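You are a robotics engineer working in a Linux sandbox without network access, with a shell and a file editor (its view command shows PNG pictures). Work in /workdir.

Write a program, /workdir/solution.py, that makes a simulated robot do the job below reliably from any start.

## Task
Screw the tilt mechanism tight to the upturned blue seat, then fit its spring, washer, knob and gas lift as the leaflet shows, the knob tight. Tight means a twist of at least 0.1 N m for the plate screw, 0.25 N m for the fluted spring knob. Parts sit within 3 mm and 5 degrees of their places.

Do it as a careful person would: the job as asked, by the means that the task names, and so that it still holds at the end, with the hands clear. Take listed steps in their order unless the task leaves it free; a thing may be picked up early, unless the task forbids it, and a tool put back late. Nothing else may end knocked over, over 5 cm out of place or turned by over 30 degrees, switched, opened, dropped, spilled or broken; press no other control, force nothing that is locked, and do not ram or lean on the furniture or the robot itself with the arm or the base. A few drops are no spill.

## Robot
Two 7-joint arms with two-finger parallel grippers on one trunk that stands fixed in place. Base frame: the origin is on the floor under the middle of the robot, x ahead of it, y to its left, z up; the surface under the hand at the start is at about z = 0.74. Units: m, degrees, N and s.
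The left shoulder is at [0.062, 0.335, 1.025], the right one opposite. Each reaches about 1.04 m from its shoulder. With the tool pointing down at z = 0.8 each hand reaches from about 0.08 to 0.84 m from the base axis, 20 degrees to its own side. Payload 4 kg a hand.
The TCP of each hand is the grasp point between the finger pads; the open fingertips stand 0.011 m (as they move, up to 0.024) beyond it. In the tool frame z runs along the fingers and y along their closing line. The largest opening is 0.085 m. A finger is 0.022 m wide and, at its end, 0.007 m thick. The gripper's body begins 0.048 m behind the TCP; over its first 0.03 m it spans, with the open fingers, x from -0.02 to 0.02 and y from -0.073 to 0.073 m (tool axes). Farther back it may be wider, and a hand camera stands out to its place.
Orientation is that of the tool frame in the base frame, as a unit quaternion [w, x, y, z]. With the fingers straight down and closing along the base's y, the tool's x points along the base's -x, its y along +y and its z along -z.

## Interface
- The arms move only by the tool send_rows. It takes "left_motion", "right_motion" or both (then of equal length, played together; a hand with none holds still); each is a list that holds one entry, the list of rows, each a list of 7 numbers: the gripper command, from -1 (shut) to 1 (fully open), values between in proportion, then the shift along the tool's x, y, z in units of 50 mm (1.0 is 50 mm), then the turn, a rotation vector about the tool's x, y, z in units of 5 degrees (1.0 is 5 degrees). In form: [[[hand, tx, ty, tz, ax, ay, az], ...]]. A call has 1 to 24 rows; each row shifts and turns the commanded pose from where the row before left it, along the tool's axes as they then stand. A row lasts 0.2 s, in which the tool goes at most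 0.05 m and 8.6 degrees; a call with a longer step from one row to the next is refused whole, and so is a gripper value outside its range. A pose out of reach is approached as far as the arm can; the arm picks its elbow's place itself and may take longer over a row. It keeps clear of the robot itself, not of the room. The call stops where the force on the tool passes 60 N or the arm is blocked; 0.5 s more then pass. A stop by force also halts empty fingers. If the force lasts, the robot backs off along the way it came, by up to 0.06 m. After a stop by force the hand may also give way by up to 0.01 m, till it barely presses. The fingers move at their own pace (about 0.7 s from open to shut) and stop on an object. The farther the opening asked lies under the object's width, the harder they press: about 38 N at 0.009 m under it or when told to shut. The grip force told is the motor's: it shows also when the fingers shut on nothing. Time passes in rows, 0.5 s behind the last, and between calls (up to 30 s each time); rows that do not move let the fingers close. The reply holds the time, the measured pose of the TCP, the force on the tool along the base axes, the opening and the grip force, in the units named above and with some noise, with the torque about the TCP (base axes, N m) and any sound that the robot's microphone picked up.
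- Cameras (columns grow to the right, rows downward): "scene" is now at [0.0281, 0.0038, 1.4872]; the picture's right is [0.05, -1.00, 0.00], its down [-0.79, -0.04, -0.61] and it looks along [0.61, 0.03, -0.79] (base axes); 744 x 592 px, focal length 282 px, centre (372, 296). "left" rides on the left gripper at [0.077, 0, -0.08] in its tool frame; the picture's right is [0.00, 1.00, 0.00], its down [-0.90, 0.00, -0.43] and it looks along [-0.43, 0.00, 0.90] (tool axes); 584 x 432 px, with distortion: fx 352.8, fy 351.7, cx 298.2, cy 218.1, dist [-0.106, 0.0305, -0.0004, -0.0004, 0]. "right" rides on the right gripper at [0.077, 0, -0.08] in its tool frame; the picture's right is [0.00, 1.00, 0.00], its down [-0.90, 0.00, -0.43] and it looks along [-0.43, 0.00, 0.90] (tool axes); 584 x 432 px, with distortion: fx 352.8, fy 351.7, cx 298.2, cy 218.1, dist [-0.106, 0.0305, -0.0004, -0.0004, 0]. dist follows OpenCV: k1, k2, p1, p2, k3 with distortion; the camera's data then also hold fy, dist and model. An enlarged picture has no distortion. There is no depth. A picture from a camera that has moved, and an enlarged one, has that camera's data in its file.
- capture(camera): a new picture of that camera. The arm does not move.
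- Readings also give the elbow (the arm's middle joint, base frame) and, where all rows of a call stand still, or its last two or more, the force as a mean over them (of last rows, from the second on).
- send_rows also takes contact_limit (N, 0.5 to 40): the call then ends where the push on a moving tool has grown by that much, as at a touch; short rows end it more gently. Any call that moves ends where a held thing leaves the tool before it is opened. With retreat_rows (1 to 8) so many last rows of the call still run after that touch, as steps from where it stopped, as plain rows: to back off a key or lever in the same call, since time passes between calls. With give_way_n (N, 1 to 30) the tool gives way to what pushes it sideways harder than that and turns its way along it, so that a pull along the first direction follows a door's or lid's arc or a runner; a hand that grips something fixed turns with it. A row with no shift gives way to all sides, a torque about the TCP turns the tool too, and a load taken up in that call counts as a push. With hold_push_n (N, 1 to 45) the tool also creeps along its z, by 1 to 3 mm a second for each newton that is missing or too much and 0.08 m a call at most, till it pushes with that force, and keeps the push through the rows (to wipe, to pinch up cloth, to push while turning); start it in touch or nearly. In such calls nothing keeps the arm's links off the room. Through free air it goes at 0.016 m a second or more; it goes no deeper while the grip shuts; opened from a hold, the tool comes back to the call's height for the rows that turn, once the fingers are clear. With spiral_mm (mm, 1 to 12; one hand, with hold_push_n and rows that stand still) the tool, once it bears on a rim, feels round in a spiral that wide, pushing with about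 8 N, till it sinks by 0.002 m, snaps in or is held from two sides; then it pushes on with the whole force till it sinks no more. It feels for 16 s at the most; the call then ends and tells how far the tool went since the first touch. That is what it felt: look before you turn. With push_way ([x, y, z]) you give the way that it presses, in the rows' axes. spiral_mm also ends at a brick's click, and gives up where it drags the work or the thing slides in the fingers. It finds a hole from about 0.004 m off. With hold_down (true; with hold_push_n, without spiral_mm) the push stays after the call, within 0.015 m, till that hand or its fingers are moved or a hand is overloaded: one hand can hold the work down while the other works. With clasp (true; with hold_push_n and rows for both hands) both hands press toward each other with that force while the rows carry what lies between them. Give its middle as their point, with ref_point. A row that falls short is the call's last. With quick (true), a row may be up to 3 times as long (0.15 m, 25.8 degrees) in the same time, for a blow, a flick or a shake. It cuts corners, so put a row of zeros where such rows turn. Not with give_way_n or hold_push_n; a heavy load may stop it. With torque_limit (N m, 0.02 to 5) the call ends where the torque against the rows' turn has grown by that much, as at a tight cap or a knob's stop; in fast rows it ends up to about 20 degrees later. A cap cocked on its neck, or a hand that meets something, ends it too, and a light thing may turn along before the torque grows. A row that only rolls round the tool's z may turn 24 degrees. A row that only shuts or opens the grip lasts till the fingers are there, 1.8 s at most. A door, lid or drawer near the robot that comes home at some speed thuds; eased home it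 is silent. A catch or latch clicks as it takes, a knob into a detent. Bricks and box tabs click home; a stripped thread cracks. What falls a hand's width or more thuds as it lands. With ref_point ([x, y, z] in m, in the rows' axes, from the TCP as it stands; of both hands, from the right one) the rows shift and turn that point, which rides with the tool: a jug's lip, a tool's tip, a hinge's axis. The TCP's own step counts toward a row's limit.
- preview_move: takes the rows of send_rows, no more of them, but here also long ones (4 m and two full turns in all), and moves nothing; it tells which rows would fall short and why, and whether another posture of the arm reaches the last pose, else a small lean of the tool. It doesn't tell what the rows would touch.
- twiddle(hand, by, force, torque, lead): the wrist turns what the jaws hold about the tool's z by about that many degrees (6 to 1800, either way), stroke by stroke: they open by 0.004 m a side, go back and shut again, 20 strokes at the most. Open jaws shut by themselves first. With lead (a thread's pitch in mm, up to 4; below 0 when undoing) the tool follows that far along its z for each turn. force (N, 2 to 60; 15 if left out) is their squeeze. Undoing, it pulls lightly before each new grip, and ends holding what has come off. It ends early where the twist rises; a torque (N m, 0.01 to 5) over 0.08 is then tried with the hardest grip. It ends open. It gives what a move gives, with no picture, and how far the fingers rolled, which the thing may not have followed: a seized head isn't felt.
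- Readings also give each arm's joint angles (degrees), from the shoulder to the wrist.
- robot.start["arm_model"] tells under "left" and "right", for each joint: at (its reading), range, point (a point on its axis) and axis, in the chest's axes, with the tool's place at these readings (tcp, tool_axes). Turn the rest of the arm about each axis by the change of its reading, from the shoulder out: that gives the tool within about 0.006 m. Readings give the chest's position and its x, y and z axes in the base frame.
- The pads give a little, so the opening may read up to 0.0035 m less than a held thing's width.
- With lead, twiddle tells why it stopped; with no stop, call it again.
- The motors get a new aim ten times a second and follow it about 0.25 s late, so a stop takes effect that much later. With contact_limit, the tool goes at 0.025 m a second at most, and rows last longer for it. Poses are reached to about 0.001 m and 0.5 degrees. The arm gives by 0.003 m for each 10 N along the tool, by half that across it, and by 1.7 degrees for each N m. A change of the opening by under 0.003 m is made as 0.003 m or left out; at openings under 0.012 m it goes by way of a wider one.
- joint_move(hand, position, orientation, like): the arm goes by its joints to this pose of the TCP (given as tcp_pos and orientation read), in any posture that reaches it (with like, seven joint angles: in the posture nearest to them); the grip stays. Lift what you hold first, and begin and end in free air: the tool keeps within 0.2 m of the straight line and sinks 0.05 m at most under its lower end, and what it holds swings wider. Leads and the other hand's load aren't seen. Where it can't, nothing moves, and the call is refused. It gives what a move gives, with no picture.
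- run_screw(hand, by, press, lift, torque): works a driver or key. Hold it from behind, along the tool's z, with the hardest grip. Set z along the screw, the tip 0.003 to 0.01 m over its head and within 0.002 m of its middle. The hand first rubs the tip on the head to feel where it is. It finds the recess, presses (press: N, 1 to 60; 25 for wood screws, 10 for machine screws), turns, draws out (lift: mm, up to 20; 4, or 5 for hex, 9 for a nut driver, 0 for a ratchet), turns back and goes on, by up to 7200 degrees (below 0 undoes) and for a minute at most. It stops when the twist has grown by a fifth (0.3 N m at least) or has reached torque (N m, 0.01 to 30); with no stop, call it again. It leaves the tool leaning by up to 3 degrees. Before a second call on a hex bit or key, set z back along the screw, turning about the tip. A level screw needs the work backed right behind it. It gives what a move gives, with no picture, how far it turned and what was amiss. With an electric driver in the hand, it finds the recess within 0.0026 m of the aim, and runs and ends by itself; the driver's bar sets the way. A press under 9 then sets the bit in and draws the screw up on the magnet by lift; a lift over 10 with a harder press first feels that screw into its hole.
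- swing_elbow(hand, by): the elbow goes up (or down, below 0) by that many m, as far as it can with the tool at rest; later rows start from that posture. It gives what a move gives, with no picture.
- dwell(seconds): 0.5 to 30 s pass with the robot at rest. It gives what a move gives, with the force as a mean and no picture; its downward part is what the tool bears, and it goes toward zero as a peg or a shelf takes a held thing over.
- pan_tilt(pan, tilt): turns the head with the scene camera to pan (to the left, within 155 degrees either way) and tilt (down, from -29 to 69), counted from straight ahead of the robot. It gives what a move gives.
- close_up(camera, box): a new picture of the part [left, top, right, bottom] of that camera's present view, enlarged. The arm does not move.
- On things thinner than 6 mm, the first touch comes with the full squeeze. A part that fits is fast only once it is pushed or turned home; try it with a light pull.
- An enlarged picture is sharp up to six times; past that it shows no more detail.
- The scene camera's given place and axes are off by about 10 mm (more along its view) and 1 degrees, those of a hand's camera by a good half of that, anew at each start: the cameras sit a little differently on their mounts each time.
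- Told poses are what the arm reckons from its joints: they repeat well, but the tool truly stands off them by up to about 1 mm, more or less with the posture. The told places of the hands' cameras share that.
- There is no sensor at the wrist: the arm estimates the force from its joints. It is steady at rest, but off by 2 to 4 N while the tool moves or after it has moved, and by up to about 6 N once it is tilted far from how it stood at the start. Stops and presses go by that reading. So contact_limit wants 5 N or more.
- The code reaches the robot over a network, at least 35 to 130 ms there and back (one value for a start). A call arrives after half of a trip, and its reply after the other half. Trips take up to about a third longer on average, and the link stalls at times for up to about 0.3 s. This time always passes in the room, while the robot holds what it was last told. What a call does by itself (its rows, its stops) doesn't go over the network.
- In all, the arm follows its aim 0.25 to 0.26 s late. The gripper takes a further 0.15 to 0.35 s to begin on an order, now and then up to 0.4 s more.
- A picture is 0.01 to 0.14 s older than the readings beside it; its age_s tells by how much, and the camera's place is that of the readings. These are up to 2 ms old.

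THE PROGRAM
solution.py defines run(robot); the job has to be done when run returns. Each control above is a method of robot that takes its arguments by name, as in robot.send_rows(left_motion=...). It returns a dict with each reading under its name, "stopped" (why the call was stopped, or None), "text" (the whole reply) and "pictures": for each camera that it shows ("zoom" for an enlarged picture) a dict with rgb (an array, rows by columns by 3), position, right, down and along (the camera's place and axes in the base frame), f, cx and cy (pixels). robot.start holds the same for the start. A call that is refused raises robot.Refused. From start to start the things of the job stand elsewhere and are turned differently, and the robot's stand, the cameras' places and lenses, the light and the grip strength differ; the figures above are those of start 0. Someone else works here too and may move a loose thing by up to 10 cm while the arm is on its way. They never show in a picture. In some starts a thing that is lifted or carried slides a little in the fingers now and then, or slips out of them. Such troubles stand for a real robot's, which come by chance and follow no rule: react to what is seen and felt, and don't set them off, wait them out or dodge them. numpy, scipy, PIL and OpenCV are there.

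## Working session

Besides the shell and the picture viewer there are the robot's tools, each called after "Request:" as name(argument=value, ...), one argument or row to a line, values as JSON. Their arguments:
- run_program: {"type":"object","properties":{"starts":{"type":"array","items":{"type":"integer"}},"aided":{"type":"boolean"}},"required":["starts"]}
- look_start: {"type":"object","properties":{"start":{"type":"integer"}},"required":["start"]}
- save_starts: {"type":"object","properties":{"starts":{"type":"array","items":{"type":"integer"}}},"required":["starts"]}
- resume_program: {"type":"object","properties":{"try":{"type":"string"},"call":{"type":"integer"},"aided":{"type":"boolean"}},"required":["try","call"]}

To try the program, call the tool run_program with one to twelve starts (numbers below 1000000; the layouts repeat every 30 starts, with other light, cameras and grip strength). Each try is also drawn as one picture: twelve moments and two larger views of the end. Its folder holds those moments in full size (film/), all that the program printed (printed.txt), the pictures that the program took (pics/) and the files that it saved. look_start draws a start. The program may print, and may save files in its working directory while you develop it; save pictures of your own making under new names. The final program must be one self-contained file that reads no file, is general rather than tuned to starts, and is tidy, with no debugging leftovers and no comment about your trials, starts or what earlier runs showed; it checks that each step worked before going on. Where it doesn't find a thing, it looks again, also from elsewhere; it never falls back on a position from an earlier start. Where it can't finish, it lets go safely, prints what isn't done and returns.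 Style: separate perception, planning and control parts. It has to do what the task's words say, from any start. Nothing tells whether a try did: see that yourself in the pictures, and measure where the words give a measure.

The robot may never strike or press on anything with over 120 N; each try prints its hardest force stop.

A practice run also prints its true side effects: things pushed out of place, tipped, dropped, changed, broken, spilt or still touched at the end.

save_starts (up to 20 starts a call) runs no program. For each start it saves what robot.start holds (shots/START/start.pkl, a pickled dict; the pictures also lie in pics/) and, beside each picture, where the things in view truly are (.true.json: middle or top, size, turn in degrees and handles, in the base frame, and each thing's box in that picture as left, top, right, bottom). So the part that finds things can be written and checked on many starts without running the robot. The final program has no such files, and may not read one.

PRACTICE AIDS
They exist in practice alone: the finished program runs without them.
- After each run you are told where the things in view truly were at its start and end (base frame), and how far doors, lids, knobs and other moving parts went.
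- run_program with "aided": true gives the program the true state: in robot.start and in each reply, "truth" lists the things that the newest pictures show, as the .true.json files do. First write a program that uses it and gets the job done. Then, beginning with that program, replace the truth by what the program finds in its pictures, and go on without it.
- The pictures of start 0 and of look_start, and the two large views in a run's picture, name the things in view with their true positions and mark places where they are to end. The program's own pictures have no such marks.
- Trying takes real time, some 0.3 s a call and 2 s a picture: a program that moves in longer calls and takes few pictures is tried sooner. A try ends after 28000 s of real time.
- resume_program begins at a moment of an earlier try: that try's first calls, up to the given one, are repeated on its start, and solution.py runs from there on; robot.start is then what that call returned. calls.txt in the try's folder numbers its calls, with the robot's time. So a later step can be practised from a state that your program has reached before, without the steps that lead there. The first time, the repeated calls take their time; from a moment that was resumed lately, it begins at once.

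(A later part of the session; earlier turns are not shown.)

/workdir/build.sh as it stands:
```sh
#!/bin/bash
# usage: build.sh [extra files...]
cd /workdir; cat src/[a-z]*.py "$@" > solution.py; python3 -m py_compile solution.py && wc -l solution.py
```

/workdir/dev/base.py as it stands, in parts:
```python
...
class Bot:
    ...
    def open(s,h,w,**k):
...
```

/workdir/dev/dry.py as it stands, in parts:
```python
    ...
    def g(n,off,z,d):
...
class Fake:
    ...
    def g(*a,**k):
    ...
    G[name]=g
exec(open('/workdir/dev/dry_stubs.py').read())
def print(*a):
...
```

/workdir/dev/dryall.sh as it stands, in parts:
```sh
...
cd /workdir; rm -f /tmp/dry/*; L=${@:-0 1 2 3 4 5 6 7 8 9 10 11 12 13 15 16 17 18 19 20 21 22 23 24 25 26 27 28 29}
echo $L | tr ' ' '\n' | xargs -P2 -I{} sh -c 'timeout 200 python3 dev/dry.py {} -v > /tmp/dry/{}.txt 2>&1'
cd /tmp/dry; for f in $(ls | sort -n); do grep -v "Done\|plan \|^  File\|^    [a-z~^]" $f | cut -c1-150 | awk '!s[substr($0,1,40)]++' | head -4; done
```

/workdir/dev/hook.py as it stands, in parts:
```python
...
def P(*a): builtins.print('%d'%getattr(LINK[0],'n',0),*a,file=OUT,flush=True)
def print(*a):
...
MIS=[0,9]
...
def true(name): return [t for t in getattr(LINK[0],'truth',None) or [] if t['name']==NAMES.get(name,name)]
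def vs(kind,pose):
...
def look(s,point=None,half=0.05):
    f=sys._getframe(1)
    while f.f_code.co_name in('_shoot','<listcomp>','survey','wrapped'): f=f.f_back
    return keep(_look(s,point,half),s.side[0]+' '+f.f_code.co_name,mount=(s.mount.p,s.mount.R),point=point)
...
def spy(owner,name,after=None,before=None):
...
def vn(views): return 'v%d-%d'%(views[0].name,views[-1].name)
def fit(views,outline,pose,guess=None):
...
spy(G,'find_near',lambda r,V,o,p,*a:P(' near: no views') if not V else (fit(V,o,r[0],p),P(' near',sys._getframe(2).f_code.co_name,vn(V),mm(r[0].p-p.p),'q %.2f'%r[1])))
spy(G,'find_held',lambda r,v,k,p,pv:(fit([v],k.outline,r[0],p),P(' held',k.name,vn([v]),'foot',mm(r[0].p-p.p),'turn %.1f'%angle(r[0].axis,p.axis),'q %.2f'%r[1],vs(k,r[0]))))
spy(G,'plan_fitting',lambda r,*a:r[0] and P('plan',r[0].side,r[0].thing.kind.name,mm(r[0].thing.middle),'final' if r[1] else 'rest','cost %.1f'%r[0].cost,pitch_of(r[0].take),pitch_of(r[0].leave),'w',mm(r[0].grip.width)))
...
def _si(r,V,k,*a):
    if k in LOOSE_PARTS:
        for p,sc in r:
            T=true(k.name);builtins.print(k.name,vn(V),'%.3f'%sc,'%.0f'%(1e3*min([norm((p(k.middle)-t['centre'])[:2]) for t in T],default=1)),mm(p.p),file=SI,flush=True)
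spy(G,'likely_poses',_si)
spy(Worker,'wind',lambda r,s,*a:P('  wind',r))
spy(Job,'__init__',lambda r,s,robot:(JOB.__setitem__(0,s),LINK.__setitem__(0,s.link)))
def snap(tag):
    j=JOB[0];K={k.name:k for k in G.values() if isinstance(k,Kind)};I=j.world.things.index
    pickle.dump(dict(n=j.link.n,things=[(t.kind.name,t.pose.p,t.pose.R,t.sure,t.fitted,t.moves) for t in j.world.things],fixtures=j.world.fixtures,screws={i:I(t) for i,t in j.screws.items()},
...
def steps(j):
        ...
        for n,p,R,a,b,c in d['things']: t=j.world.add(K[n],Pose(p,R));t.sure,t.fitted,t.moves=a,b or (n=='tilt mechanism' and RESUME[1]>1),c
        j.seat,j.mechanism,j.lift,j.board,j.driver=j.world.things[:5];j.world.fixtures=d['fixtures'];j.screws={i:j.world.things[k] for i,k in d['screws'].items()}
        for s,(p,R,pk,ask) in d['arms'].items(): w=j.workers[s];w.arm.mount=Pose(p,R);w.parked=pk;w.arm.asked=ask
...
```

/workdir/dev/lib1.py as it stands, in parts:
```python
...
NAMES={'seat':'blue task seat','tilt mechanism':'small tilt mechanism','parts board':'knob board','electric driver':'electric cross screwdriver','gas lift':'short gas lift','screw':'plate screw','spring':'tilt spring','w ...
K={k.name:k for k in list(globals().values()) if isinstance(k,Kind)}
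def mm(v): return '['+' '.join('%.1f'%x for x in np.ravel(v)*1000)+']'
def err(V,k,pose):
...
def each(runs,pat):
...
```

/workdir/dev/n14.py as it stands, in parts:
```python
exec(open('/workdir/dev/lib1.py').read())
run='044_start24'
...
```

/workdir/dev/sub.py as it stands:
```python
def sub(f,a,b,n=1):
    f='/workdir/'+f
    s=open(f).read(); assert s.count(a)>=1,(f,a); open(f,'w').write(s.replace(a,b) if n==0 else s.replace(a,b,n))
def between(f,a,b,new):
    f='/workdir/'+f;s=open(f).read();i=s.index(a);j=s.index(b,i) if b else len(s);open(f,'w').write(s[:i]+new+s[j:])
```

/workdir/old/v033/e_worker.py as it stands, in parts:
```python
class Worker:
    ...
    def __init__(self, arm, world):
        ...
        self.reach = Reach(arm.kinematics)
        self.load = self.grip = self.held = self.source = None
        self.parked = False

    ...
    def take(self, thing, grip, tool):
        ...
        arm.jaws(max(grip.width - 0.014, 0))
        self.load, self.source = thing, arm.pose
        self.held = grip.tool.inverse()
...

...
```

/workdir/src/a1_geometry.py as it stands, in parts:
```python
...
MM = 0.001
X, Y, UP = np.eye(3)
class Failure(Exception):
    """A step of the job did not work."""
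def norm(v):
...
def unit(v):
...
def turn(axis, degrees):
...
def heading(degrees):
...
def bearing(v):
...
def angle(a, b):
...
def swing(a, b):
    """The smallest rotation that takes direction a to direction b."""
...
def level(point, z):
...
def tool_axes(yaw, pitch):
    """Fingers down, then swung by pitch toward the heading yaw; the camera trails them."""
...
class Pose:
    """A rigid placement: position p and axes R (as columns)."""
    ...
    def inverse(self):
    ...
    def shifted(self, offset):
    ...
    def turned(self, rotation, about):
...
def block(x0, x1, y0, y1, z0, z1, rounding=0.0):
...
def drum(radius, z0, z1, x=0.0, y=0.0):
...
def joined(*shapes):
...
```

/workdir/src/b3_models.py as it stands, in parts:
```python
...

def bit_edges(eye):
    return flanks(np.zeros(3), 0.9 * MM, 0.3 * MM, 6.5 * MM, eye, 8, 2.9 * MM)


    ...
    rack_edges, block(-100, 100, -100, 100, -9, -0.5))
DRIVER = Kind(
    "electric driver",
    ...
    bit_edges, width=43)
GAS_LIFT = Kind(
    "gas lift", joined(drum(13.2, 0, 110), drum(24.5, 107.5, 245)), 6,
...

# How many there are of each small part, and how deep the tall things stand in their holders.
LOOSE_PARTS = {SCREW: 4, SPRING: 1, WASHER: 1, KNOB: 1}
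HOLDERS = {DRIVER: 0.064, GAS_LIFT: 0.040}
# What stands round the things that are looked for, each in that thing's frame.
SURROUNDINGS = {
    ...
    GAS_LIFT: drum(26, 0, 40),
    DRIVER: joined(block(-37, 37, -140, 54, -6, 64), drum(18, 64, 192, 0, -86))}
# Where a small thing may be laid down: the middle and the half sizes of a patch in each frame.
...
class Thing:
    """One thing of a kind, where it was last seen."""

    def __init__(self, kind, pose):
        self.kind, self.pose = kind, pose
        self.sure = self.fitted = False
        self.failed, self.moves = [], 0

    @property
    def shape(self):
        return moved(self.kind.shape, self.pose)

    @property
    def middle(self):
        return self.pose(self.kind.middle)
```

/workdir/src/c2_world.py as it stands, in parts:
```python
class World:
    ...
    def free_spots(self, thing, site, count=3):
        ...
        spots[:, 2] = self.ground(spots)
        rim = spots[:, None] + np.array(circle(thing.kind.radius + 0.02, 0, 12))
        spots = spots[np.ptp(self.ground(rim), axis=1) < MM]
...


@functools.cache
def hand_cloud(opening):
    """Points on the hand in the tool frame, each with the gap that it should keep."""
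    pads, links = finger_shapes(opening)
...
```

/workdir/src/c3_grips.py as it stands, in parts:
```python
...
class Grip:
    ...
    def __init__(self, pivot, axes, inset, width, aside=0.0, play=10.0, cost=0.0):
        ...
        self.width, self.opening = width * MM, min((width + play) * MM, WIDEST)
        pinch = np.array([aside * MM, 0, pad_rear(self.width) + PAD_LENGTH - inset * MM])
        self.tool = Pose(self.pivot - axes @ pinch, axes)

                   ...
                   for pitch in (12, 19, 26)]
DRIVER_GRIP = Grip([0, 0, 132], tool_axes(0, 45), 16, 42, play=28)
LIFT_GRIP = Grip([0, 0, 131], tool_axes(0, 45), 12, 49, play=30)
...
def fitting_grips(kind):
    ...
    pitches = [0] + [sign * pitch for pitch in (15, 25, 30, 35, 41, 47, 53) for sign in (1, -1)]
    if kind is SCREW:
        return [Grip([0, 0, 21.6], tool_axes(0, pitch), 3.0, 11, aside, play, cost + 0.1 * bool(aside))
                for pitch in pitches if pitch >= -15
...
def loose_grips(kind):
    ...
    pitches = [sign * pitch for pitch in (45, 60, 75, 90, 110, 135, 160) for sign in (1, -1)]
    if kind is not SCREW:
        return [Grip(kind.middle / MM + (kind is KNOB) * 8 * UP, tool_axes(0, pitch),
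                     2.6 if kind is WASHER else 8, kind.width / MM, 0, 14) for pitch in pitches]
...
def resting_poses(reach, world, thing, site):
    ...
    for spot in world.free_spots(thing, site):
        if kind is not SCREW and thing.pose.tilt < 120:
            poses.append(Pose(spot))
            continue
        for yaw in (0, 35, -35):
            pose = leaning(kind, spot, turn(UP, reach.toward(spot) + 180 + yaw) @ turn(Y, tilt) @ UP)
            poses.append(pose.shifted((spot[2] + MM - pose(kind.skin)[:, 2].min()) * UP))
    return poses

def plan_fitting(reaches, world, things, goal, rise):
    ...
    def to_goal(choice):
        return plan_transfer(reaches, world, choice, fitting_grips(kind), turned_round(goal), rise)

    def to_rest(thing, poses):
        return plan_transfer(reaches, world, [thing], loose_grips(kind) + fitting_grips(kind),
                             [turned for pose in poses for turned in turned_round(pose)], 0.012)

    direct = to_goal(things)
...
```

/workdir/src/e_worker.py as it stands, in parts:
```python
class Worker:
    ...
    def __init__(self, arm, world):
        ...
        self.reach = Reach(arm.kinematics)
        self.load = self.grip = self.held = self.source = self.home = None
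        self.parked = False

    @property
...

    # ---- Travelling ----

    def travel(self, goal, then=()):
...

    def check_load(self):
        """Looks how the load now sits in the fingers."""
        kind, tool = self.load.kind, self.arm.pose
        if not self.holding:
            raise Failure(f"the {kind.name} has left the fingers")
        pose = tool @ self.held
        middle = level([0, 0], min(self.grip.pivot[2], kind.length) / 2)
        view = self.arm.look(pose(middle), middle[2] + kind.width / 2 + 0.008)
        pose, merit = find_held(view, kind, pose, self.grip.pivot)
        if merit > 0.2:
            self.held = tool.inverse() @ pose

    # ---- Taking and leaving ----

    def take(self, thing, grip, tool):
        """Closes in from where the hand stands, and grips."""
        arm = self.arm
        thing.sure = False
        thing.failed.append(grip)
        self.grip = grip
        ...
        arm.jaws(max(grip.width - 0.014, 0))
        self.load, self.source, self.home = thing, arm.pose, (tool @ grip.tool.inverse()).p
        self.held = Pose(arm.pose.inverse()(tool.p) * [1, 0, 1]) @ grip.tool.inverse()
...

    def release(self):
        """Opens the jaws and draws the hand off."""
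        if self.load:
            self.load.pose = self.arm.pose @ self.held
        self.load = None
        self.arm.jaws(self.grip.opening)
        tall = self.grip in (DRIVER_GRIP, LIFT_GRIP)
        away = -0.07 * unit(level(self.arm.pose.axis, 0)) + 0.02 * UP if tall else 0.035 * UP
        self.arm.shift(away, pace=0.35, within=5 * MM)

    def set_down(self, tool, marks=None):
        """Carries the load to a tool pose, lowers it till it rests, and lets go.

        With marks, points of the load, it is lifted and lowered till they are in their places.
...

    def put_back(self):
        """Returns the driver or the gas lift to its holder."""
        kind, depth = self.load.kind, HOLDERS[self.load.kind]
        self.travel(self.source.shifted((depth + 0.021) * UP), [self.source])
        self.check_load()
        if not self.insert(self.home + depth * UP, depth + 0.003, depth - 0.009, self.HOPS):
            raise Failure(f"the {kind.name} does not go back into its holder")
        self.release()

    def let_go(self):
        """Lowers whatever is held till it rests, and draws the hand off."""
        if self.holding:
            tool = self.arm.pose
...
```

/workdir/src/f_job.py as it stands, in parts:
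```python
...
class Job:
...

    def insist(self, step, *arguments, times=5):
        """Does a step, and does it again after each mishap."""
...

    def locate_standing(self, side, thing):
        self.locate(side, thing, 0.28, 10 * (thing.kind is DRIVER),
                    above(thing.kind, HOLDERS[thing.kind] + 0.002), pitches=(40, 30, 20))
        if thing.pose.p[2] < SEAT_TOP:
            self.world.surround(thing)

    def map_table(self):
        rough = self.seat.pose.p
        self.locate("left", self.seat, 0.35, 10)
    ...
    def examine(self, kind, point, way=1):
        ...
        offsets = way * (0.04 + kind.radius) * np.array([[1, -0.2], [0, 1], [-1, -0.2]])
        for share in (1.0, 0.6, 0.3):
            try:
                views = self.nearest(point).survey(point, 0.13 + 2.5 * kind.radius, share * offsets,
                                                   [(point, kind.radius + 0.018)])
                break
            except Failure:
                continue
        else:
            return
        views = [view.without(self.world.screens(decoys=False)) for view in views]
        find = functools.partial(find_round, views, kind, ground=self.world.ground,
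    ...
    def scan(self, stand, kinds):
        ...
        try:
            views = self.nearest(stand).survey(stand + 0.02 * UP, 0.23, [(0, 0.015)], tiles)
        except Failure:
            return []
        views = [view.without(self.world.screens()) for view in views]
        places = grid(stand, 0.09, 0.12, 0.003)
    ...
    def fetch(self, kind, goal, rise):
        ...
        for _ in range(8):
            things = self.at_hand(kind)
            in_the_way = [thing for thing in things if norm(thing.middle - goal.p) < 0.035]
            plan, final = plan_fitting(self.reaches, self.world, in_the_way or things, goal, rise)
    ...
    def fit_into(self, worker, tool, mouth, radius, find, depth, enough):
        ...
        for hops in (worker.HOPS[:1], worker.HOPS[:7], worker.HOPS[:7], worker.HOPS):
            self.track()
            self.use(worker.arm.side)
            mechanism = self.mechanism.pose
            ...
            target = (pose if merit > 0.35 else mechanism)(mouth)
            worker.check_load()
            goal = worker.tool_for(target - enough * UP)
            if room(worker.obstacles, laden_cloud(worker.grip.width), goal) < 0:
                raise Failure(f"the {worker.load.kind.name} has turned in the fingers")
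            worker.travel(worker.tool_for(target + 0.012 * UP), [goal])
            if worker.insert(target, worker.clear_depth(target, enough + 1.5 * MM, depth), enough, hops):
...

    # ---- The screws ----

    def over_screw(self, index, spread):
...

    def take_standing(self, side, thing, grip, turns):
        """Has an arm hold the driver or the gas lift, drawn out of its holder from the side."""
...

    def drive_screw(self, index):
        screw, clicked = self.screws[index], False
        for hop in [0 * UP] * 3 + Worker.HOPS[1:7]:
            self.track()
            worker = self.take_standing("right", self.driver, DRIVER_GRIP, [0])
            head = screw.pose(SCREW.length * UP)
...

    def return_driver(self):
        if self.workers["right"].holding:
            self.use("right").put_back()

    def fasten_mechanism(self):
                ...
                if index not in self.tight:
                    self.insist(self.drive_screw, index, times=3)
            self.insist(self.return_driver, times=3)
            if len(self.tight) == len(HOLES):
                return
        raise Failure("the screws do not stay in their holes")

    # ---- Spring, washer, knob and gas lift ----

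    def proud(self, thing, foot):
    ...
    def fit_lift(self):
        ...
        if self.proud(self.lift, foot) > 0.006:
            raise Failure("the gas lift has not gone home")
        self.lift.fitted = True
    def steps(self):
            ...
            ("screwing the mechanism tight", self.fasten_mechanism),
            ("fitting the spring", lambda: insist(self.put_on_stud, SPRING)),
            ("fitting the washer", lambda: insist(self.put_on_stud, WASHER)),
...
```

```bash
cd /workdir && cat > /tmp/e.py <<'EOF'
exec(open('/workdir/dev/sub.py').read())
M='src/b3_models.py'
sub(M,'''def bit_edges(eye):
    return flanks(np.zeros(3), 0.9 * MM, 0.3 * MM, 6.5 * MM, eye, 8, 2.9 * MM)
''','''def bit_edges(eye, count=8):
    return flanks(np.zeros(3), 0.9 * MM, 0.3 * MM, 6.5 * MM, eye, count, 2.9 * MM)
''')
between(M,'DRIVER = Kind(','GAS_LIFT = Kind(','''DRIVER, DRIVER_SIDEWAYS = (Kind(
    "electric driver",
    joined(block(-x, x, -y, y, 112, 221, 5), drum(0.5, 0, 8), drum(3, 7, 23), drum(3.2, 22, 95),
           drum(14, 97, 120), block(*way_bar, 97, 107)), 5,
    [(lattice((-20, 20), (-12, 12), (130, 165, 205)), "blue", 1.0),
     (lattice([-26], [0], (99, 105)), "red", 0.7), (lattice([0], (-32, 32), (95, 110)), "red", -0.3),
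     (lattice([-35], (-40, -10, 20), (15, 50)), "brown", 0.6),
     (lattice([-35], [70], (15, 40)), "brown", -0.3)],
    bit_edges, width=2 * y) for x, y, way_bar in ((17, 21, (-27, 17, -4, 4)), (21, 17, (-4, 4, -17, 17))))
''')
sub(M,'''
# How many there are of each small part''','''# The tall things once they have fallen over; their marks are counted from the middle of the body.
BODY = 0.17 * UP
FALLEN_DRIVER, FALLEN_LIFT = (Kind(
    kind.name, kind.shape[:5], 5,
    [(lattice([0], (-10, 10), (-40, -13, 13, 40)), colour, 1.0),
     (lattice([0], (-42, 42), (-40, 0, 40)) + lattice([0], (-16, 16), (-88, 88)), colour, -1.0)],
    width=width, rests=rolls) for kind, colour, width, rolls in (
        (DRIVER, "blue", 38, (0, 45, 90, 135)), (GAS_LIFT, "black", 49, (0,))))
FALLEN = {DRIVER: FALLEN_DRIVER, DRIVER_SIDEWAYS: FALLEN_DRIVER, GAS_LIFT: FALLEN_LIFT}

# How many there are of each small part''')
sub(M,'HOLDERS = {DRIVER: 0.064, GAS_LIFT: 0.040}','HOLDERS = {DRIVER: 0.064, DRIVER_SIDEWAYS: 0.064, GAS_LIFT: 0.040}')
sub(M,'''    DRIVER: joined(block(-37, 37, -140, 54, -6, 64), drum(18, 64, 192, 0, -86))}''',
'''    DRIVER: TOOL_BLOCK, DRIVER_SIDEWAYS: TOOL_BLOCK}''')
sub(M,'''# What stands round the things''','''TOOL_BLOCK = joined(block(-37, 37, -140, 54, -6, 64), drum(18, 64, 192, 0, -86))
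# What stands round the things''')
sub(M,'''    """One thing of a kind, where it was last seen."""

    def __init__(self, kind, pose):
        self.kind, self.pose = kind, pose
        self.sure = self.fitted = False
''','''    """One thing of a kind, where it was last seen; home is where a tall one stands in its holder."""

    def __init__(self, kind, pose):
        self.kind, self.pose, self.home = kind, pose, pose
        self.sure = self.fitted = False
        self.lost_at = None
''')
F='src/b4_find.py'
open('/workdir/'+F,'a').write('''

def find_slid(view, kind, pose, pivot):
    """The pose of a tall thing that may have slid or swung far between the jaws, and its evidence."""
    results = []
    for degrees in range(-36, 37, 4):
        swung = pose.turned(turn(pose.R[:, 1], degrees), pose(pivot))
        for slide in np.arange(-0.02, kind.length - pivot[2], 0.03):
            slid = try_shifts([view], kind.outline, swung.shifted(-slide * swung.axis),
                              box_offsets([0.006, 0, 0.016], 2 * MM) @ swung.R.T, 2.5 * MM)
            results.append((slid, evidence([view], kind.outline, slid, 0.8 * MM)[1]))
    results.sort(key=lambda result: -result[1])
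    return max((find_held(view, kind, slid, slid.inverse()(pose(pivot))) for slid, _ in results[:3]),
               key=lambda result: result[1])


def find_bit(views, kind, pose, pivot):
    """The exact pose of the held driver, from the lower edge of its body and the tip of its bit."""
    pivot, near_face = pose(pivot), -kind.shape[0, 12]
    edge = line([near_face, -0.013, 0.1143], [near_face, 0.013, 0.1143], 12)
    for half in (0.009, 0.003):
        pose = try_shifts(views[:1], lambda eye: edge, pose,
                          box_offsets([0, 0, 0.007], 0.5 * MM) @ pose.R.T, 1.2 * MM)
        tip = try_shifts(views, lambda eye: bit_edges(eye, 12), pose,
                         box_offsets([half, 0.003, 0], 0.4 * MM) @ pose.R.T, 0.9 * MM)
        pose = pose.turned(swing(pose.p - pivot, tip.p - pivot), pivot)
    return pose


def lying(body, way, tilt=90, roll=0):
    """The pose of a tall thing with the middle of its body at a point and its top toward a way."""
    axes = turn(UP, way) @ turn(Y, tilt) @ turn(UP, roll)
    return Pose(body - axes @ BODY, axes)


def find_lying(views, kind, body, way):
    """The pose of a fallen thing that lies about there and either way round, and its evidence."""
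    poses = [lying(body, way + ends + aside, tilt, roll) for ends in (0, 180) for aside in range(-15, 16, 5)
             for tilt in range(60, 121, 6) for roll in kind.rests]
    poses = try_poses(views, kind.outline, poses, box_offsets([0.021, 0.021, 0.036], 3 * MM), 3 * MM)
    results = []
    for pose in distinct(poses, 6, 4):
        for reaches in ([6, 4], [3, 2], [1.5, 1]):
            pose = fit_pose(views, kind.outline, pose, [4, 4, 6, 3, 3, 15], reaches, pose @ Pose(BODY))
        results.append((pose, evidence(views, kind.outline, pose, 0.8 * MM)[0]))
    return max(results, key=lambda result: result[1])
''')
G='src/c3_grips.py'
sub(G,'''        pinch = np.array([aside * MM, 0, pad_rear(self.width) + PAD_LENGTH - inset * MM])
        self.tool = Pose(self.pivot - axes @ pinch, axes)''','''        self.pinch = np.array([aside * MM, 0, pad_rear(self.width) + PAD_LENGTH - inset * MM])
        self.tool = Pose(self.pivot - axes @ self.pinch, axes)''')
between(G,'DRIVER_GRIP =','\n\n@functools','''STANDING_GRIPS = {DRIVER: Grip([0, 0, 132], tool_axes(0, 45), 16, 42, play=28),
                  DRIVER_SIDEWAYS: Grip([0, 0, 138], tool_axes(0, 45), 16, 34, play=28),
                  GAS_LIFT: Grip([0, 0, 131], tool_axes(0, 45), 12, 49, play=30)}


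def fallen_grips(kind, pitches):
    return [Grip([0, 0, height], tool_axes(0, pitch), inset, kind.width / MM, 0, play, cost)
            for pitch in pitches for height in (160, 145, 185) for inset, play, cost in ((9, 30, 0), (4, 20, 1))]
''')
sub(G,'''    if kind is SCREW:
        return [Grip([0, 0, 21.6]''','''    if kind in FALLEN.values():
        return fallen_grips(kind, (35, 45, 54, 62))
    if kind is SCREW:
        return [Grip([0, 0, 21.6]''')
sub(G,'''    if kind is not SCREW:
        return [Grip(kind.middle''','''    if kind in FALLEN.values():
        return fallen_grips(kind, (75, 90, 105, 120, 135))
    if kind is not SCREW:
        return [Grip(kind.middle''')
sub(G,'''        if kind is not SCREW and thing.pose.tilt < 120:
            poses.append(Pose(spot))
            continue
        for yaw in (0, 35, -35):
            pose = leaning(kind, spot, turn(UP, reach.toward(spot) + 180 + yaw) @ turn(Y, tilt) @ UP)
            poses.append(pose.shifted((spot[2] + MM - pose(kind.skin)[:, 2].min()) * UP))
    return poses''','''        if kind in (SPRING, WASHER, KNOB) and thing.pose.tilt < 120:
            poses.append(Pose(spot))
            continue
        for yaw in (0, 35, -35) + (75, -75) * (kind in FALLEN.values()):
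            pose = lying(spot, reach.toward(spot) + 180 + yaw, tilt)
            pose = pose if kind in FALLEN.values() else leaning(kind, spot, pose.axis)
            poses.append(pose.shifted((spot[2] + MM - pose(kind.skin)[:, 2].min()) * UP))
    return [pose for pose in poses if distance(world.obstacles(thing), pose(kind.skin)).min() > -MM]''')
sub(G,'''        return plan_transfer(reaches, world, choice, fitting_grips(kind), turned_round(goal), rise)''',
'''        return plan_transfer(reaches, world, choice, fitting_grips(kind),
                             [goal] if kind is FALLEN_DRIVER else turned_round(goal), rise)''')
sub(G,'''    def to_rest(thing, poses):
        return plan_transfer(reaches, world, [thing], loose_grips(kind) + fitting_grips(kind),
                             [turned for pose in poses for turned in turned_round(pose)], 0.012)''','''    def to_rest(thing, poses):
        return plan_transfer(reaches, world, [thing], loose_grips(kind) + fitting_grips(kind),
                             [turned for pose in poses for turned in turned_round(pose)],
                             0.012) if poses else None''')
sub('src/c2_world.py','np.array(circle(thing.kind.radius + 0.02, 0, 12))','np.array(circle(min(thing.kind.radius, 0.035) + 0.02, 0, 12))')
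W='src/e_worker.py'
sub(W,'self.load = self.grip = self.held = self.source = self.home = None','self.load = self.grip = self.held = self.source = None')
sub(W,'''    # ---- Travelling ----
''','''    @property
    def slid(self):
        """Whether a tall load has to be taken anew, as it does not sit as it should."""
        return self.tall_load and (self.grip is not STANDING_GRIPS[self.load.kind]
                                   or norm((self.held @ self.grip.tool).p - self.grip.tool.p) > 0.015
                                   or norm((self.grip.tool @ self.held).p) > 0.015)

    def check_hold(self):
        if self.load and not self.holding:
            raise Failure(f"the {self.load.kind.name} has left the fingers")

    # ---- Travelling ----
''')
sub(W,'''                                   or norm((self.held @ self.grip.tool).p - self.grip.tool.p) > 0.015
''','')
sub(W,'''        self.parked = False
        if self._go(goal, then):''','''        self.check_hold()
        self.parked = False
        if self._go(goal, then):''')
between(W,'    def check_load(self):','    # ---- Taking and leaving','''    def check_load(self):
        """Looks how the load now sits in the fingers."""
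        self.check_hold()
        kind, tool = self.load.kind, self.arm.pose
        pose, pinch = tool @ self.held, tool(self.grip.pinch)
        middle = level([0, 0], min(self.grip.pivot[2], kind.length) / 2)
        view = self.arm.look(pose(middle), middle[2] + kind.width / 2 + 0.008 + 0.04 * self.tall_load)
        guess = pose, pose.inverse()(pinch) if self.tall_load else self.grip.pivot
        pose, merit = find_held(view, kind, *guess)
        if self.tall_load:
            other, other_merit = find_slid(view, kind, *guess)
            if other_merit > merit + 0.1:
                pose, merit = other, other_merit
        if FALLEN.get(kind) is FALLEN_DRIVER:
            pose = find_bit([view, self.arm.look(pose.p, 0.025)], kind, pose, pose.inverse()(pinch))
        if merit > 0.2:
            self.held = tool.inverse() @ pose

''')
sub(W,'self.load, self.source, self.home = thing, arm.pose, (tool @ grip.tool.inverse()).p','self.load, self.source = thing, arm.pose')
sub(W,'''        if not self.holding:
            raise Failure(f"the {self.load.kind.name} has left the fingers")
        return self.foot[2]''','''        self.check_hold()
        return self.foot[2]''')
between(W,'    def release(self):','    def set_down(','''    def release(self):
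        """Opens the jaws and draws the hand off."""
        load, tall = self.load, self.load and self.load.kind in HOLDERS
        if load:
            load.pose = self.arm.pose @ self.held
        if tall and not self.holding:
            load.lost_at, load.pose = load.middle, load.home
        self.load = None
        self.arm.jaws(self.grip.opening)
        away = -0.07 * unit(level(self.arm.pose.axis, 0)) + 0.02 * UP if tall else 0.035 * UP
        self.arm.shift(away, pace=0.35, within=5 * MM)

''')
between(W,'    def put_back(self):','    def let_go(','''    def put_back(self):
        """Stands the driver or the gas lift in its holder."""
        thing, depth = self.load, HOLDERS[self.load.kind]
        tool = thing.home @ self.held.inverse()
        self.travel(tool.shifted((depth + 0.021) * UP), [tool])
        self.check_load()
        if not self.insert(thing.home.p + depth * UP, depth + 0.003, depth - 0.009, self.HOPS):
            raise Failure(f"the {thing.kind.name} does not go back into its holder")
        self.release()
        thing.pose = thing.home

''')
J='src/f_job.py'
between(J,'    def locate_standing(','    def map_table(','''    def locate_standing(self, side, thing):
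        self.locate(side, thing, 0.28, 10 * (thing.kind is not GAS_LIFT),
                    above(thing.kind, HOLDERS[thing.kind] + 0.002), pitches=(40, 30, 20))
        if thing.pose.p[2] < SEAT_TOP:
            thing.home = thing.pose
            self.world.surround(thing)

''')
sub(J,'''            things = self.at_hand(kind)
''','''            things = self.at_hand(kind) if kind in LOOSE_PARTS else [self.find_fallen(kind)]
''')
between(J,'    def take_standing(','    def drive_screw(','')
sub(J,'''    # ---- The screws ----
''','''    # ---- The tall things: the driver and the gas lift ----

    def find_fallen(self, kind):
        """Looks from high up round the place where a tall thing was lost, and then closely."""
        thing = self.world.all(kind)[0]
        near = thing.lost_at if thing.pose is thing.home else thing.pose(BODY)
        thing.pose = thing.home
        for offset in (0 * Y, 0.25 * Y, -0.25 * Y, 0.5 * Y, -0.5 * Y):
            stand = level((near + self.seat.pose.p * [1, 0, 0] + near * Y) / 2 + offset, SEAT_TOP)
            views = self.nearest(stand).survey(stand, 0.38, [(0.05, 0.02), (-0.05, 0.02)], [()])
            places = grid(stand, 0.24, 0.24, 0.008)
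            places[..., 2] = self.world.ground(places) + kind.width / 2
            rotations = [lying(BODY, way).R for way in range(0, 180, 12)]
            for rough, score in likely_poses(views, kind, places, rotations, 3, 6):
                if score < POSSIBLE:
                    break
                views = self.nearest(rough.p).survey(
                    rough.p, 0.3, [(0.07, 0.0), (0, 0.06), (-0.07, 0.0)], [()], subject=self.mechanism)
                pose, merit = find_lying(views, kind, rough.p, bearing(rough.axis))
                if merit > 0.45:
                    thing.pose = pose
                    return thing
        raise Failure(f"the fallen {kind.name} was not found")

    def stand_up(self, side, thing):
        """Has a tall thing that has slid in the fingers, or out of them, stand in its holder again."""
        if thing.lost_at is not None and thing.kind in HOLDERS:
            try:
                self.locate_standing(side, thing)
            except Failure:
                thing.kind, thing.pose = FALLEN[thing.kind], thing.home
        if thing.kind not in HOLDERS:
            worker, plan = self.fetch(thing.kind, thing.home, 0.085)
            thing.kind = min((kind for kind in FALLEN if FALLEN[kind] is thing.kind),
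                             key=lambda kind: abs(kind.width - worker.arm.opening))
            thing.home = Pose(thing.home.p, (plan.leave @ plan.grip.tool.inverse()).R)
        thing.lost_at = None
        for worker in self.workers.values():
            if worker.slid:
                self.use(worker.arm.side).put_back()

    def take_standing(self, side, thing, turns=(0,)):
        """Has an arm hold the driver or the gas lift, drawn out of its holder from the side."""
        worker, grip = self.use(side), STANDING_GRIPS[thing.kind]
        worker.check_hold()
        if worker.holding:
            return worker
        self.locate_standing(side, thing)
        poses = [thing.pose @ Pose(R=turn(UP, a)) for a in turns]
        tool = plan_turn(worker.reach, self.world.obstacles(thing), grip, poses, 0.08)
        worker.spread(grip.opening)
        worker.travel(tool.shifted(-0.07 * unit(level(tool.axis, 0))), [tool, tool.shifted(0.1 * UP)])
        outline = above(thing.kind, 0.066)
        _, merit = find_near([worker.arm.look()], outline, thing.pose, [5, 5, 0.5], 1.5)
        if merit < 0.42:
            raise Failure(f"the {thing.kind.name} is not where it was")
        worker.take(thing, grip, tool)
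        thing.home = Pose(thing.home.p, (tool @ grip.tool.inverse()).R)
        worker.arm.shift(0.08 * UP, pace=0.25, within=5 * MM)
        worker.check_load()
        if worker.slid:
            worker.lower(thing.pose.p[2] - 0.003)
            worker.release()
            thing.pose = tool @ grip.tool.inverse()
            raise Failure(f"the {thing.kind.name} has slid in the fingers")
        return worker

    # ---- The screws ----
''')
sub(J,'''        for hop in [0 * UP] * 3 + Worker.HOPS[1:7]:
            self.track()
            worker = self.take_standing("right", self.driver, DRIVER_GRIP, [0])''','''        for attempt, hop in enumerate([0 * UP] * 3 + Worker.HOPS[1:7]):
            self.stand_up("right", self.driver)
            if attempt in (2, 5) and not clicked:
                self.return_driver()
            self.track()
            worker = self.take_standing("right", self.driver)''')
sub(J,'''            worker.check_load()
            self.driven.add(index)
''','''            worker.check_load()
            if worker.slid:
                continue
            self.driven.add(index)
''')
sub(J,'''    def return_driver(self):
        if self''','''    def return_driver(self):
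        self.stand_up("right", self.driver)
        if self''')
sub(J,'''                    self.insist(self.drive_screw, index, times=3)
            self.insist(self.return_driver, times=3)
            if len(self.tight) == len(HOLES):
                return
''','''                    self.insist(self.drive_screw, index)
            if len(self.tight) == len(HOLES):
                return
            self.insist(self.return_driver)
''')
sub(J,'''    # ---- Spring, washer, knob and gas lift ----
''','''    def stow_driver(self):
        """Puts the driver away; the work goes on even if a fallen one cannot be taken up."""
        try:
            self.insist(self.return_driver, times=4)
        except MISHAPS:
            if self.workers["right"].holding:
                raise
            print("Not done: putting the driver back.")

    # ---- Spring, washer, knob and gas lift ----
''')
sub(J,'''            ("fitting the spring",''','''            ("dealing with the driver", self.stow_driver),
            ("fitting the spring",''')
sub(J,'''        self.track()
        worker = self.take_standing("left", self.lift, LIFT_GRIP, range(-45, 46, 15))''','''        self.stand_up("left", self.lift)
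        self.track()
        worker = self.take_standing("left", self.lift, range(-45, 46, 15))''')
sub(J,'''            raise Failure("the gas lift has not gone home")''','''            if not self.lift.sure:
                self.lift.lost_at = self.lift.middle
            raise Failure("the gas lift has not gone home")''')
sub(J,'''            worker.check_load()
            goal = worker.tool_for(target - enough * UP)
            if room(''','''            worker.check_load()
            goal = worker.tool_for(target - enough * UP)
            if worker.slid or room(''')
EOF
python3 /tmp/e.py; grep -n "DRIVER_GRIP\|LIFT_GRIP\|is DRIVER\|\.home" src/*.py dev/hook.py | cut -c1-150; ./build.sh
```

```text
src/b3_models.py:205:        self.kind, self.pose, self.home = kind, pose, pose
src/c1_kin.py:15:        self.home = np.radians(model["at"])
src/c1_kin.py:31:        for point, axis, K, a in zip(self.points, self.axes, self.skew, (q - self.home).T):
src/e_worker.py:304:            load.lost_at, load.pose = load.middle, load.home
src/e_worker.py:339:        tool = thing.home @ self.held.inverse()
src/e_worker.py:342:        if not self.insert(thing.home.p + depth * UP, depth + 0.003, depth - 0.009, self.HOPS):
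src/e_worker.py:345:        thing.pose = thing.home
src/f_job.py:105:            thing.home = thing.pose
src/f_job.py:364:        near = thing.lost_at if thing.pose is thing.home else thing.pose(BODY)
src/f_job.py:365:        thing.pose = thing.home
src/f_job.py:389:                thing.kind, thing.pose = FALLEN[thing.kind], thing.home
src/f_job.py:391:            worker, plan = self.fetch(thing.kind, thing.home, 0.085)
src/f_job.py:394:            thing.home = Pose(thing.home.p, (plan.leave @ plan.grip.tool.inverse()).R)
src/f_job.py:416:        thing.home = Pose(thing.home.p, (tool @ grip.tool.inverse()).R)
2811 solution.py
```

```bash
cd /workdir && cat > /tmp/e.py <<'EOF'
exec(open('/workdir/dev/sub.py').read())
G='src/c3_grips.py'
between(G,'def fallen_grips(','\n\n@functools','''def fallen_grips(kind, pitches):
    grips = [Grip([0, 0, height], tool_axes(0, pitch), inset, kind.width / MM, 0, play, cost)
             for pitch in pitches for height in (160, 145, 185) for inset, play, cost in ((9, 30, 0), (4, 20, 1))]
    return [grip for grip in grips if room(kind.shape, laden_cloud(grip.opening), grip.tool) > -MM]
''')
sub(G,'fallen_grips(kind, (35, 45, 54, 62))','fallen_grips(kind, (45, 54, 62))')
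sub(G,'fallen_grips(kind, (75, 90, 105, 120, 135))','fallen_grips(kind, pitches)')
W='src/e_worker.py'
sub(W,'''        load, tall = self.load, self.load and self.load.kind in HOLDERS
        if load:
            load.pose = self.arm.pose @ self.held
        if tall and not self.holding:
            load.lost_at, load.pose = load.middle, load.home
''','''        load, tall = self.load, self.grip in STANDING_GRIPS.values()
        if load:
            load.pose, tall = self.arm.pose @ self.held, load.kind in HOLDERS
            if tall and not self.holding:
                load.lost_at, load.pose = load.middle, load.home
''')
J='src/f_job.py'
sub(J,'''            ("dealing with the driver", self.stow_driver),
''','')
sub(J,'''            if len(self.tight) == len(HOLES):
                return
''','''            if len(self.tight) == len(HOLES):
                return self.stow_driver()
''')
between(J,'    def find_fallen(','    def stand_up(','''    def find_fallen(self, kind):
        """Looks from high up round the place where a tall thing was lost, and then closely."""
        thing = self.world.all(kind)[0]
        near = thing.lost_at if thing.pose is thing.home else thing.middle
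        thing.pose = thing.home
        for aside in (0, 0.25, -0.25, 0.5, -0.5):
            stand = np.array([self.seat.pose.p[0], np.clip(near[1] + aside, -0.55, 0.65), SEAT_TOP])
            views = self.try_survey(stand, 0.38, [(0.05, 0.06), (-0.05, -0.04)], [()])
            places = grid(stand, 0.26, 0.24, 0.008)
            places[..., 2] = self.world.ground(places) + kind.width / 2
            rotations = [lying(BODY, way).R for way in range(0, 180, 12)]
            for rough, score in likely_poses(views, kind, places, rotations, 3, 6) if views else []:
                views = score > POSSIBLE and self.try_survey(
                    rough.p, 0.3, [(0.07, 0.0), (0, 0.06), (-0.07, 0.0)], [()], subject=self.mechanism)
                if views:
                    pose, merit = find_lying(views, kind, rough.p, bearing(rough.axis))
                    if merit > 0.45:
                        thing.pose = pose
                        return thing
        raise Failure(f"the fallen {kind.name} was not found")

''')
sub(J,'''    def insist(self''','''    def try_survey(self, point, *arguments, **options):
        """Views of a point by the nearer arm; none if it cannot look there."""
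        worker = self.nearest(point)
        try:
            return worker.survey(point, *arguments, **options)
        except OutOfReach:
            return []

    def insist(self''')
between(J,'''        for share in (1.0, 0.6, 0.3):''','''        views = [view.without(self.world.screens(decoys=False))''','''        for share in (1.0, 0.6, 0.3):
            views = self.try_survey(point, 0.13 + 2.5 * kind.radius, share * offsets,
                                    [(point, kind.radius + 0.018)])
            if views:
                break
        else:
            return
''')
between(J,'''        try:
            views = self.nearest(stand).survey(stand + 0.02''','''        views = [view.without(self.world.screens()) for''','''        views = self.try_survey(stand + 0.02 * UP, 0.23, [(0, 0.015)], tiles)
        if not views:
            return []
''')
sub(J,'except OutOfReach:','except Failure:')
for f in ('dev/hook.py','dev/lib1.py'):
    sub(f,'for k in G.values() if isinstance(k,Kind)}' if 'hook' in f else 'for k in list(globals().values()) if isinstance(k,Kind)}','for k in list(globals().values())[::-1] if isinstance(k,Kind)}',0)
sub('dev/dry.py','for k in list(globals().values()) if isinstance(k,Kind)}','for k in list(globals().values())[::-1] if isinstance(k,Kind)}')
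sub('dev/hook.py',"spy(Worker,'wind',","""def tip_err(pose):
    T=[t for t in getattr(LINK[0],'truth',None) or [] if t['name']=='electric cross screwdriver shaft']
    return 'tip err %s axis err %.1f'%(mm(pose.p-T[0]['pivot']),angle(pose.axis,T[0]['axis'])) if T else ''
spy(G,'find_bit',lambda r,V,k,p,pv:(fit(V,k.outline,r,p),P(' bit',vn(V),mm(r.p-p.p),tip_err(r))))
HUSH=[0]
spy(G,'find_slid',lambda r,v,k,p,pv:(HUSH.__setitem__(0,0),P(' slid',k.name,vn([v]),'foot',mm(r[0].p-p.p),'turn %.1f'%angle(r[0].axis,p.axis),'q %.2f'%r[1])),lambda *a:HUSH.__setitem__(0,1))
spy(G,'find_lying',lambda r,V,k,b,w:(fit(V,k.outline,r[0]),P('lying',k.name,vn(V),mm(r[0](BODY)),'from',mm(b-r[0](BODY)),'way %.0f/%.0f'%(bearing(r[0].axis),w),'q %.2f'%r[1],vs(k,r[0]),tip_err(r[0]) if k is FALLEN_DRIVER else '')))
spy(Worker,'wind',""")
sub('dev/hook.py',"lambda r,v,k,p,pv:(fit([v],k.outline,r[0],p),P(' held'","lambda r,v,k,p,pv:HUSH[0] or (fit([v],k.outline,r[0],p),P(' held'")
sub('dev/hook.py',"    if k in LOOSE_PARTS:\n        for p,sc","    if k in LOOSE_PARTS or k in FALLEN.values():\n        for p,sc")
sub('dev/hook.py',"in('_shoot','<listcomp>','survey','wrapped')","in('_shoot','<listcomp>','survey','try_survey','wrapped')")
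sub('dev/hook.py',"j.seat,j.mechanism,j.lift,j.board,j.driver=j.world.things[:5];","j.tray=Pose([j.world.things[0].pose.p[0]-.08,j.world.things[0].pose.p[1]+.333,BOARD_TOP]);j.seat,j.mechanism,j.lift,j.board,j.driver=j.world.things[:5];")
open('/workdir/dev/dry_stubs.py','a').write("""G['find_slid']=lambda v,k,p,pv:(p,0.3)
G['find_bit']=lambda v,k,p,pv:p
""")
EOF
python3 /tmp/e.py; ./build.sh; mkdir -p /tmp/dry; dev/dryall.sh 24 3; cat > dev/n15.py <<'EOF'
exec(open('/workdir/dev/lib1.py').read())
print([len(f(k)) for k in (FALLEN_DRIVER,FALLEN_LIFT) for f in (fitting_grips,loose_grips)])
# wide search on held views
for run,m,V,F,txt in each('044_start2[46]',r'held (?P<k>gas lift|electric driver) v(?P<a>\d+)-(?P<b>\d+) .* q (?P<q>\S+)'):
    k=K[m['k']];v=V[0];g=Pose(*F[-1][2]);fitp=Pose(*F[-1][3]);grip=STANDING_GRIPS[k];pinch=v.d['tool'](grip.pinch)
    t=time.time();p,q=find_slid(v,k,g,g.inverse()(pinch))
    print(run,m['a'],m['k'],'old q',m['q'],'slid',mm(p.p-fitp.p),'%.2f'%q,err(V,k,p),'%.1fs'%(time.time()-t),end=' | ')
    for s in (0.025,0.06):
        g2=fitp.shifted(s*fitp.axis);p0,q0=find_held(v,k,g2,g2.inverse()(pinch));p,q=find_slid(v,k,g2,g2.inverse()(pinch))
        print('q0 %.2f'%q0,mm(p.p-fitp.p),'%.2f'%q,end=' | ')
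    print(flush=True)
EOF
python3 dev/n15.py
```

```text
2815 solution.py
3 wind False 10 [array([ 0.648, -0.02 ,  0.823]), array([ 0.648, -0.02 ,  0.865]), array([ 0.648, -0.02 ,  0.878])] [ 0.648 -0.02   0.879]
3 END pics 142 joint moves 10 [t=820 n=758 cpu=22]
24 END pics 152 joint moves 22 [t=875 n=826 cpu=36]
[18, 66, 17, 65]
044_start24 279 electric driver old q 0.61 slid [-4.8 -2.8 -2.0] 0.64 [1.6 1.3 -43.4] 2.9s | q0 0.34 [0.7 0.4 -0.9] 0.62 | q0 0.25 [-4.1 -2.4 -1.8] 0.62 | 
044_start24 284 electric driver old q 0.64 slid [29.2 -0.3 3.2] 0.61 [4.8 0.0 -40.1] 2.2s | q0 0.31 [0.8 -0.0 -0.9] 0.61 | q0 0.27 [27.2 -0.4 2.9] 0.60 | 
044_start24 289 electric driver old q 0.67 slid [0.0 -0.0 -0.0] 0.67 [-2.9 -0.6 -41.4] 2.2s | q0 0.30 [0.6 0.2 -0.9] 0.67 | q0 0.29 [1.3 0.4 -1.9] 0.64 | 
044_start24 294 electric driver old q 0.65 slid [1.4 0.8 -2.1] 0.66 [0.4 -0.2 -43.3] 2.4s | q0 0.32 [0.7 0.4 -1.1] 0.64 | q0 0.28 [1.6 0.9 -2.3] 0.67 | 
044_start26 125 electric driver old q 0.69 slid [-1.5 0.1 1.8] 0.69 [-1.3 -0.5 -39.9] 2.1s | q0 0.36 [0.8 -0.0 -1.0] 0.68 | q0 0.21 [-1.5 0.1 1.8] 0.68 | 
044_start26 130 electric driver old q 0.64 slid [-1.8 0.0 2.1] 0.67 [-6.4 -0.8 -39.4] 2.1s | q0 0.36 [-1.2 0.0 1.2] 0.67 | q0 0.27 [27.3 -0.8 5.2] 0.65 | 
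044_start26 135 electric driver old q 0.66 slid [0.0 0.0 -0.0] 0.66 [-3.0 0.3 -42.7] 2.2s | q0 0.31 [-1.2 -0.0 1.5] 0.70 | q0 0.25 [-0.0 0.0 -0.0] 0.66 | 
044_start26 140 electric driver old q 0.67 slid [0.1 -0.1 -0.4] 0.67 [0.9 -0.2 -41.9] 2.0s | q0 0.30 [0.8 -0.0 -1.1] 0.68 | q0 0.28 [-0.0 0.0 0.0] 0.67 | 
044_start26 143 electric driver old q 0.62 slid [4.4 -0.1 -6.1] 0.66 [1.5 -0.1 -47.7] 2.0s | q0 0.32 [0.4 -0.0 -0.7] 0.69 | q0 0.24 [4.4 -0.1 -6.2] 0.66 | 
044_start26 177 gas lift old q 0.18 slid [-25.8 98.5 -85.7] 0.70 [0.1 -11.2 -3.2] 1.1s | q0 0.25 [-30.3 119.0 -74.0] 0.74 | q0 0.20 [-27.7 102.2 -82.5] 0.69 | 
044_start26 186 gas lift old q 0.21 slid [-5.2 12.0 -109.7] 0.54 [5.3 -57.3 -8.2] 1.2s | q0 0.23 [-10.5 27.6 -109.3] 0.50 | q0 0.18 [1.0 -11.2 -108.0] 0.47 | 
```

```bash
cd /workdir && cat > /tmp/e.py <<'EOF'
exec(open('/workdir/dev/sub.py').read())
F='src/b4_find.py'
between(F,'def find_slid(','def find_bit(','''def find_slid(view, kind, pose, pivot):
    """The pose of a tall thing that may have slid or swung far between the jaws, and its evidence."""
    rough = []
    for degrees in range(-36, 37, 4):
        swung = pose.turned(turn(pose.R[:, 1], degrees), pose(pivot))
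        for slide in np.arange(-0.02, kind.length - pivot[2], 0.03):
            slid = try_shifts([view], kind.outline, swung.shifted(-slide * swung.axis),
                              box_offsets([0.004, 0, 0.016], 2 * MM) @ swung.R.T, 2.5 * MM)
            rough.append((evidence([view], kind.outline, slid, 0.8 * MM)[1] * (1 - abs(degrees) / 150), slid))
    results = [find_held(view, kind, slid, slid.inverse()(pose(pivot)))
               for _, slid in sorted(rough, key=lambda result: -result[0])[:3]]
    return max(results, key=lambda result: result[1] - 0.004 * angle(result[0].axis, pose.axis))


''')
EOF
python3 /tmp/e.py; python3 dev/n15.py | cut -c1-220
cat > dev/x2.py <<'EOF'
MIS[1]=14
def drop_test(j,thing,side,spot,z):
    P('=========== drop',thing.kind.name,spot)
    w=j.take_standing(side,thing,(0,) if thing is j.driver else range(-45,46,15))
    foot=level(j.seat.pose(np.r_[spot,0]),z)
    w.travel(w.tool_for(foot))
    w.arm.asked=0.07
    w.arm.send(w.arm.rows([w.arm.pose.shifted(np.r_[DIR[0]*0.05,0])],0.5))
    w.arm.send([w.arm.row()]*5)
    P('dropped',[(t['centre'],t['tilt'],t['yaw']) for t in true(thing.kind.name)])
    w.recover()
    j.insist(j.stand_up,side,thing,times=3)
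    P('stood',thing.kind is DRIVER_SIDEWAYS,[(t['centre'],t['tilt'],t['yaw']) for t in true(thing.kind.name)],[t['now'] for t in LINK[0].truth if t['name'].startswith('way bar')])
DIR=[None]
def run(robot):
    j=Job(robot);rng=np.random.default_rng(int(abs(robot.start['left_joint angles'][0])*10+abs(robot.start['right_joint angles'][1])*100))
    try:
        j.steps()[0][1]()
        j.bare_seat=None;j.carry_mechanism(j.seat.pose);j.mechanism.fitted=True
        order=[j.driver,j.lift]
        for k in range(4):
            thing=order[k%2]
            if thing.kind not in HOLDERS: continue
            DIR[0]=heading(rng.uniform(0,360))[:2]
            spot=[(-0.05,0.0875),(0.07,-0.09),(-0.07,-0.09),(0.0,-0.2)][rng.integers(4)] if k%2==0 else [(0.02,0.1),(0.05,0.2),(-0.05,0.05)][rng.integers(3)]
            try: drop_test(j,thing,['right','left'][k%2],spot,0.83 if k%2==0 else 0.87)
            except Failure as e:
                P('FAILED',e)
                for w in j.workers.values(): w.recover()
    except SystemExit_: pass
    except Exception: P(traceback.format_exc())
EOF
./build.sh dev/hook.py dev/x2.py
```

```text
[18, 66, 17, 65]
044_start24 279 electric driver old q 0.61 slid [1.8 1.0 -2.4] 0.63 [1.2 1.0 -43.6] 2.4s | q0 0.34 [0.7 0.4 -0.9] 0.62 | q0 0.25 [1.7 1.0 -2.3] 0.63 | 
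044_start24 284 electric driver old q 0.64 slid [3.7 -0.1 -4.5] 0.60 [-0.9 0.1 -45.7] 2.3s | q0 0.31 [0.8 -0.0 -0.9] 0.61 | q0 0.27 [1.5 -0.0 -1.9] 0.63 | 
044_start24 289 electric driver old q 0.67 slid [0.0 -0.0 -0.0] 0.67 [-2.9 -0.6 -41.4] 1.8s | q0 0.30 [0.6 0.2 -0.9] 0.67 | q0 0.29 [1.3 0.4 -1.9] 0.64 | 
044_start24 294 electric driver old q 0.65 slid [0.3 0.2 -0.5] 0.65 [-2.8 -2.0 -41.5] 1.8s | q0 0.32 [0.7 0.4 -1.1] 0.64 | q0 0.28 [1.2 0.7 -1.8] 0.66 | 
044_start26 125 electric driver old q 0.69 slid [-1.5 0.1 1.8] 0.69 [-1.3 -0.5 -39.9] 2.2s | q0 0.36 [0.8 -0.0 -1.0] 0.68 | q0 0.21 [-1.5 0.1 1.8] 0.68 | 
044_start26 130 electric driver old q 0.64 slid [-1.8 0.0 2.1] 0.67 [-6.4 -0.8 -39.4] 2.0s | q0 0.36 [-1.2 0.0 1.2] 0.67 | q0 0.27 [-0.2 0.0 -0.0] 0.64 | 
044_start26 135 electric driver old q 0.66 slid [0.0 0.0 -0.0] 0.66 [-3.0 0.3 -42.7] 1.9s | q0 0.31 [-1.2 -0.0 1.5] 0.70 | q0 0.25 [-0.0 0.0 -0.0] 0.66 | 
044_start26 140 electric driver old q 0.67 slid [0.0 0.0 -0.0] 0.67 [-4.0 -0.2 -41.4] 2.2s | q0 0.30 [0.8 -0.0 -1.1] 0.68 | q0 0.28 [-0.0 0.0 0.0] 0.67 | 
044_start26 143 electric driver old q 0.62 slid [1.0 -0.0 -1.6] 0.67 [-2.1 0.1 -43.1] 2.7s | q0 0.32 [0.4 -0.0 -0.7] 0.69 | q0 0.24 [2.9 -0.1 -4.1] 0.65 | 
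044_start26 177 gas lift old q 0.18 slid [-25.8 98.5 -85.7] 0.70 [0.1 -11.2 -3.2] 1.2s | q0 0.25 [-25.5 96.6 -86.4] 0.65 | q0 0.20 [-24.5 92.0 -89.4] 0.67 | 
044_start26 186 gas lift old q 0.21 slid [-5.2 12.0 -109.7] 0.54 [5.3 -57.3 -8.2] 1.1s | q0 0.23 [-7.2 15.4 -110.1] 0.51 | q0 0.18 [-6.0 12.8 -109.8] 0.50 | 
2971 solution.py
```

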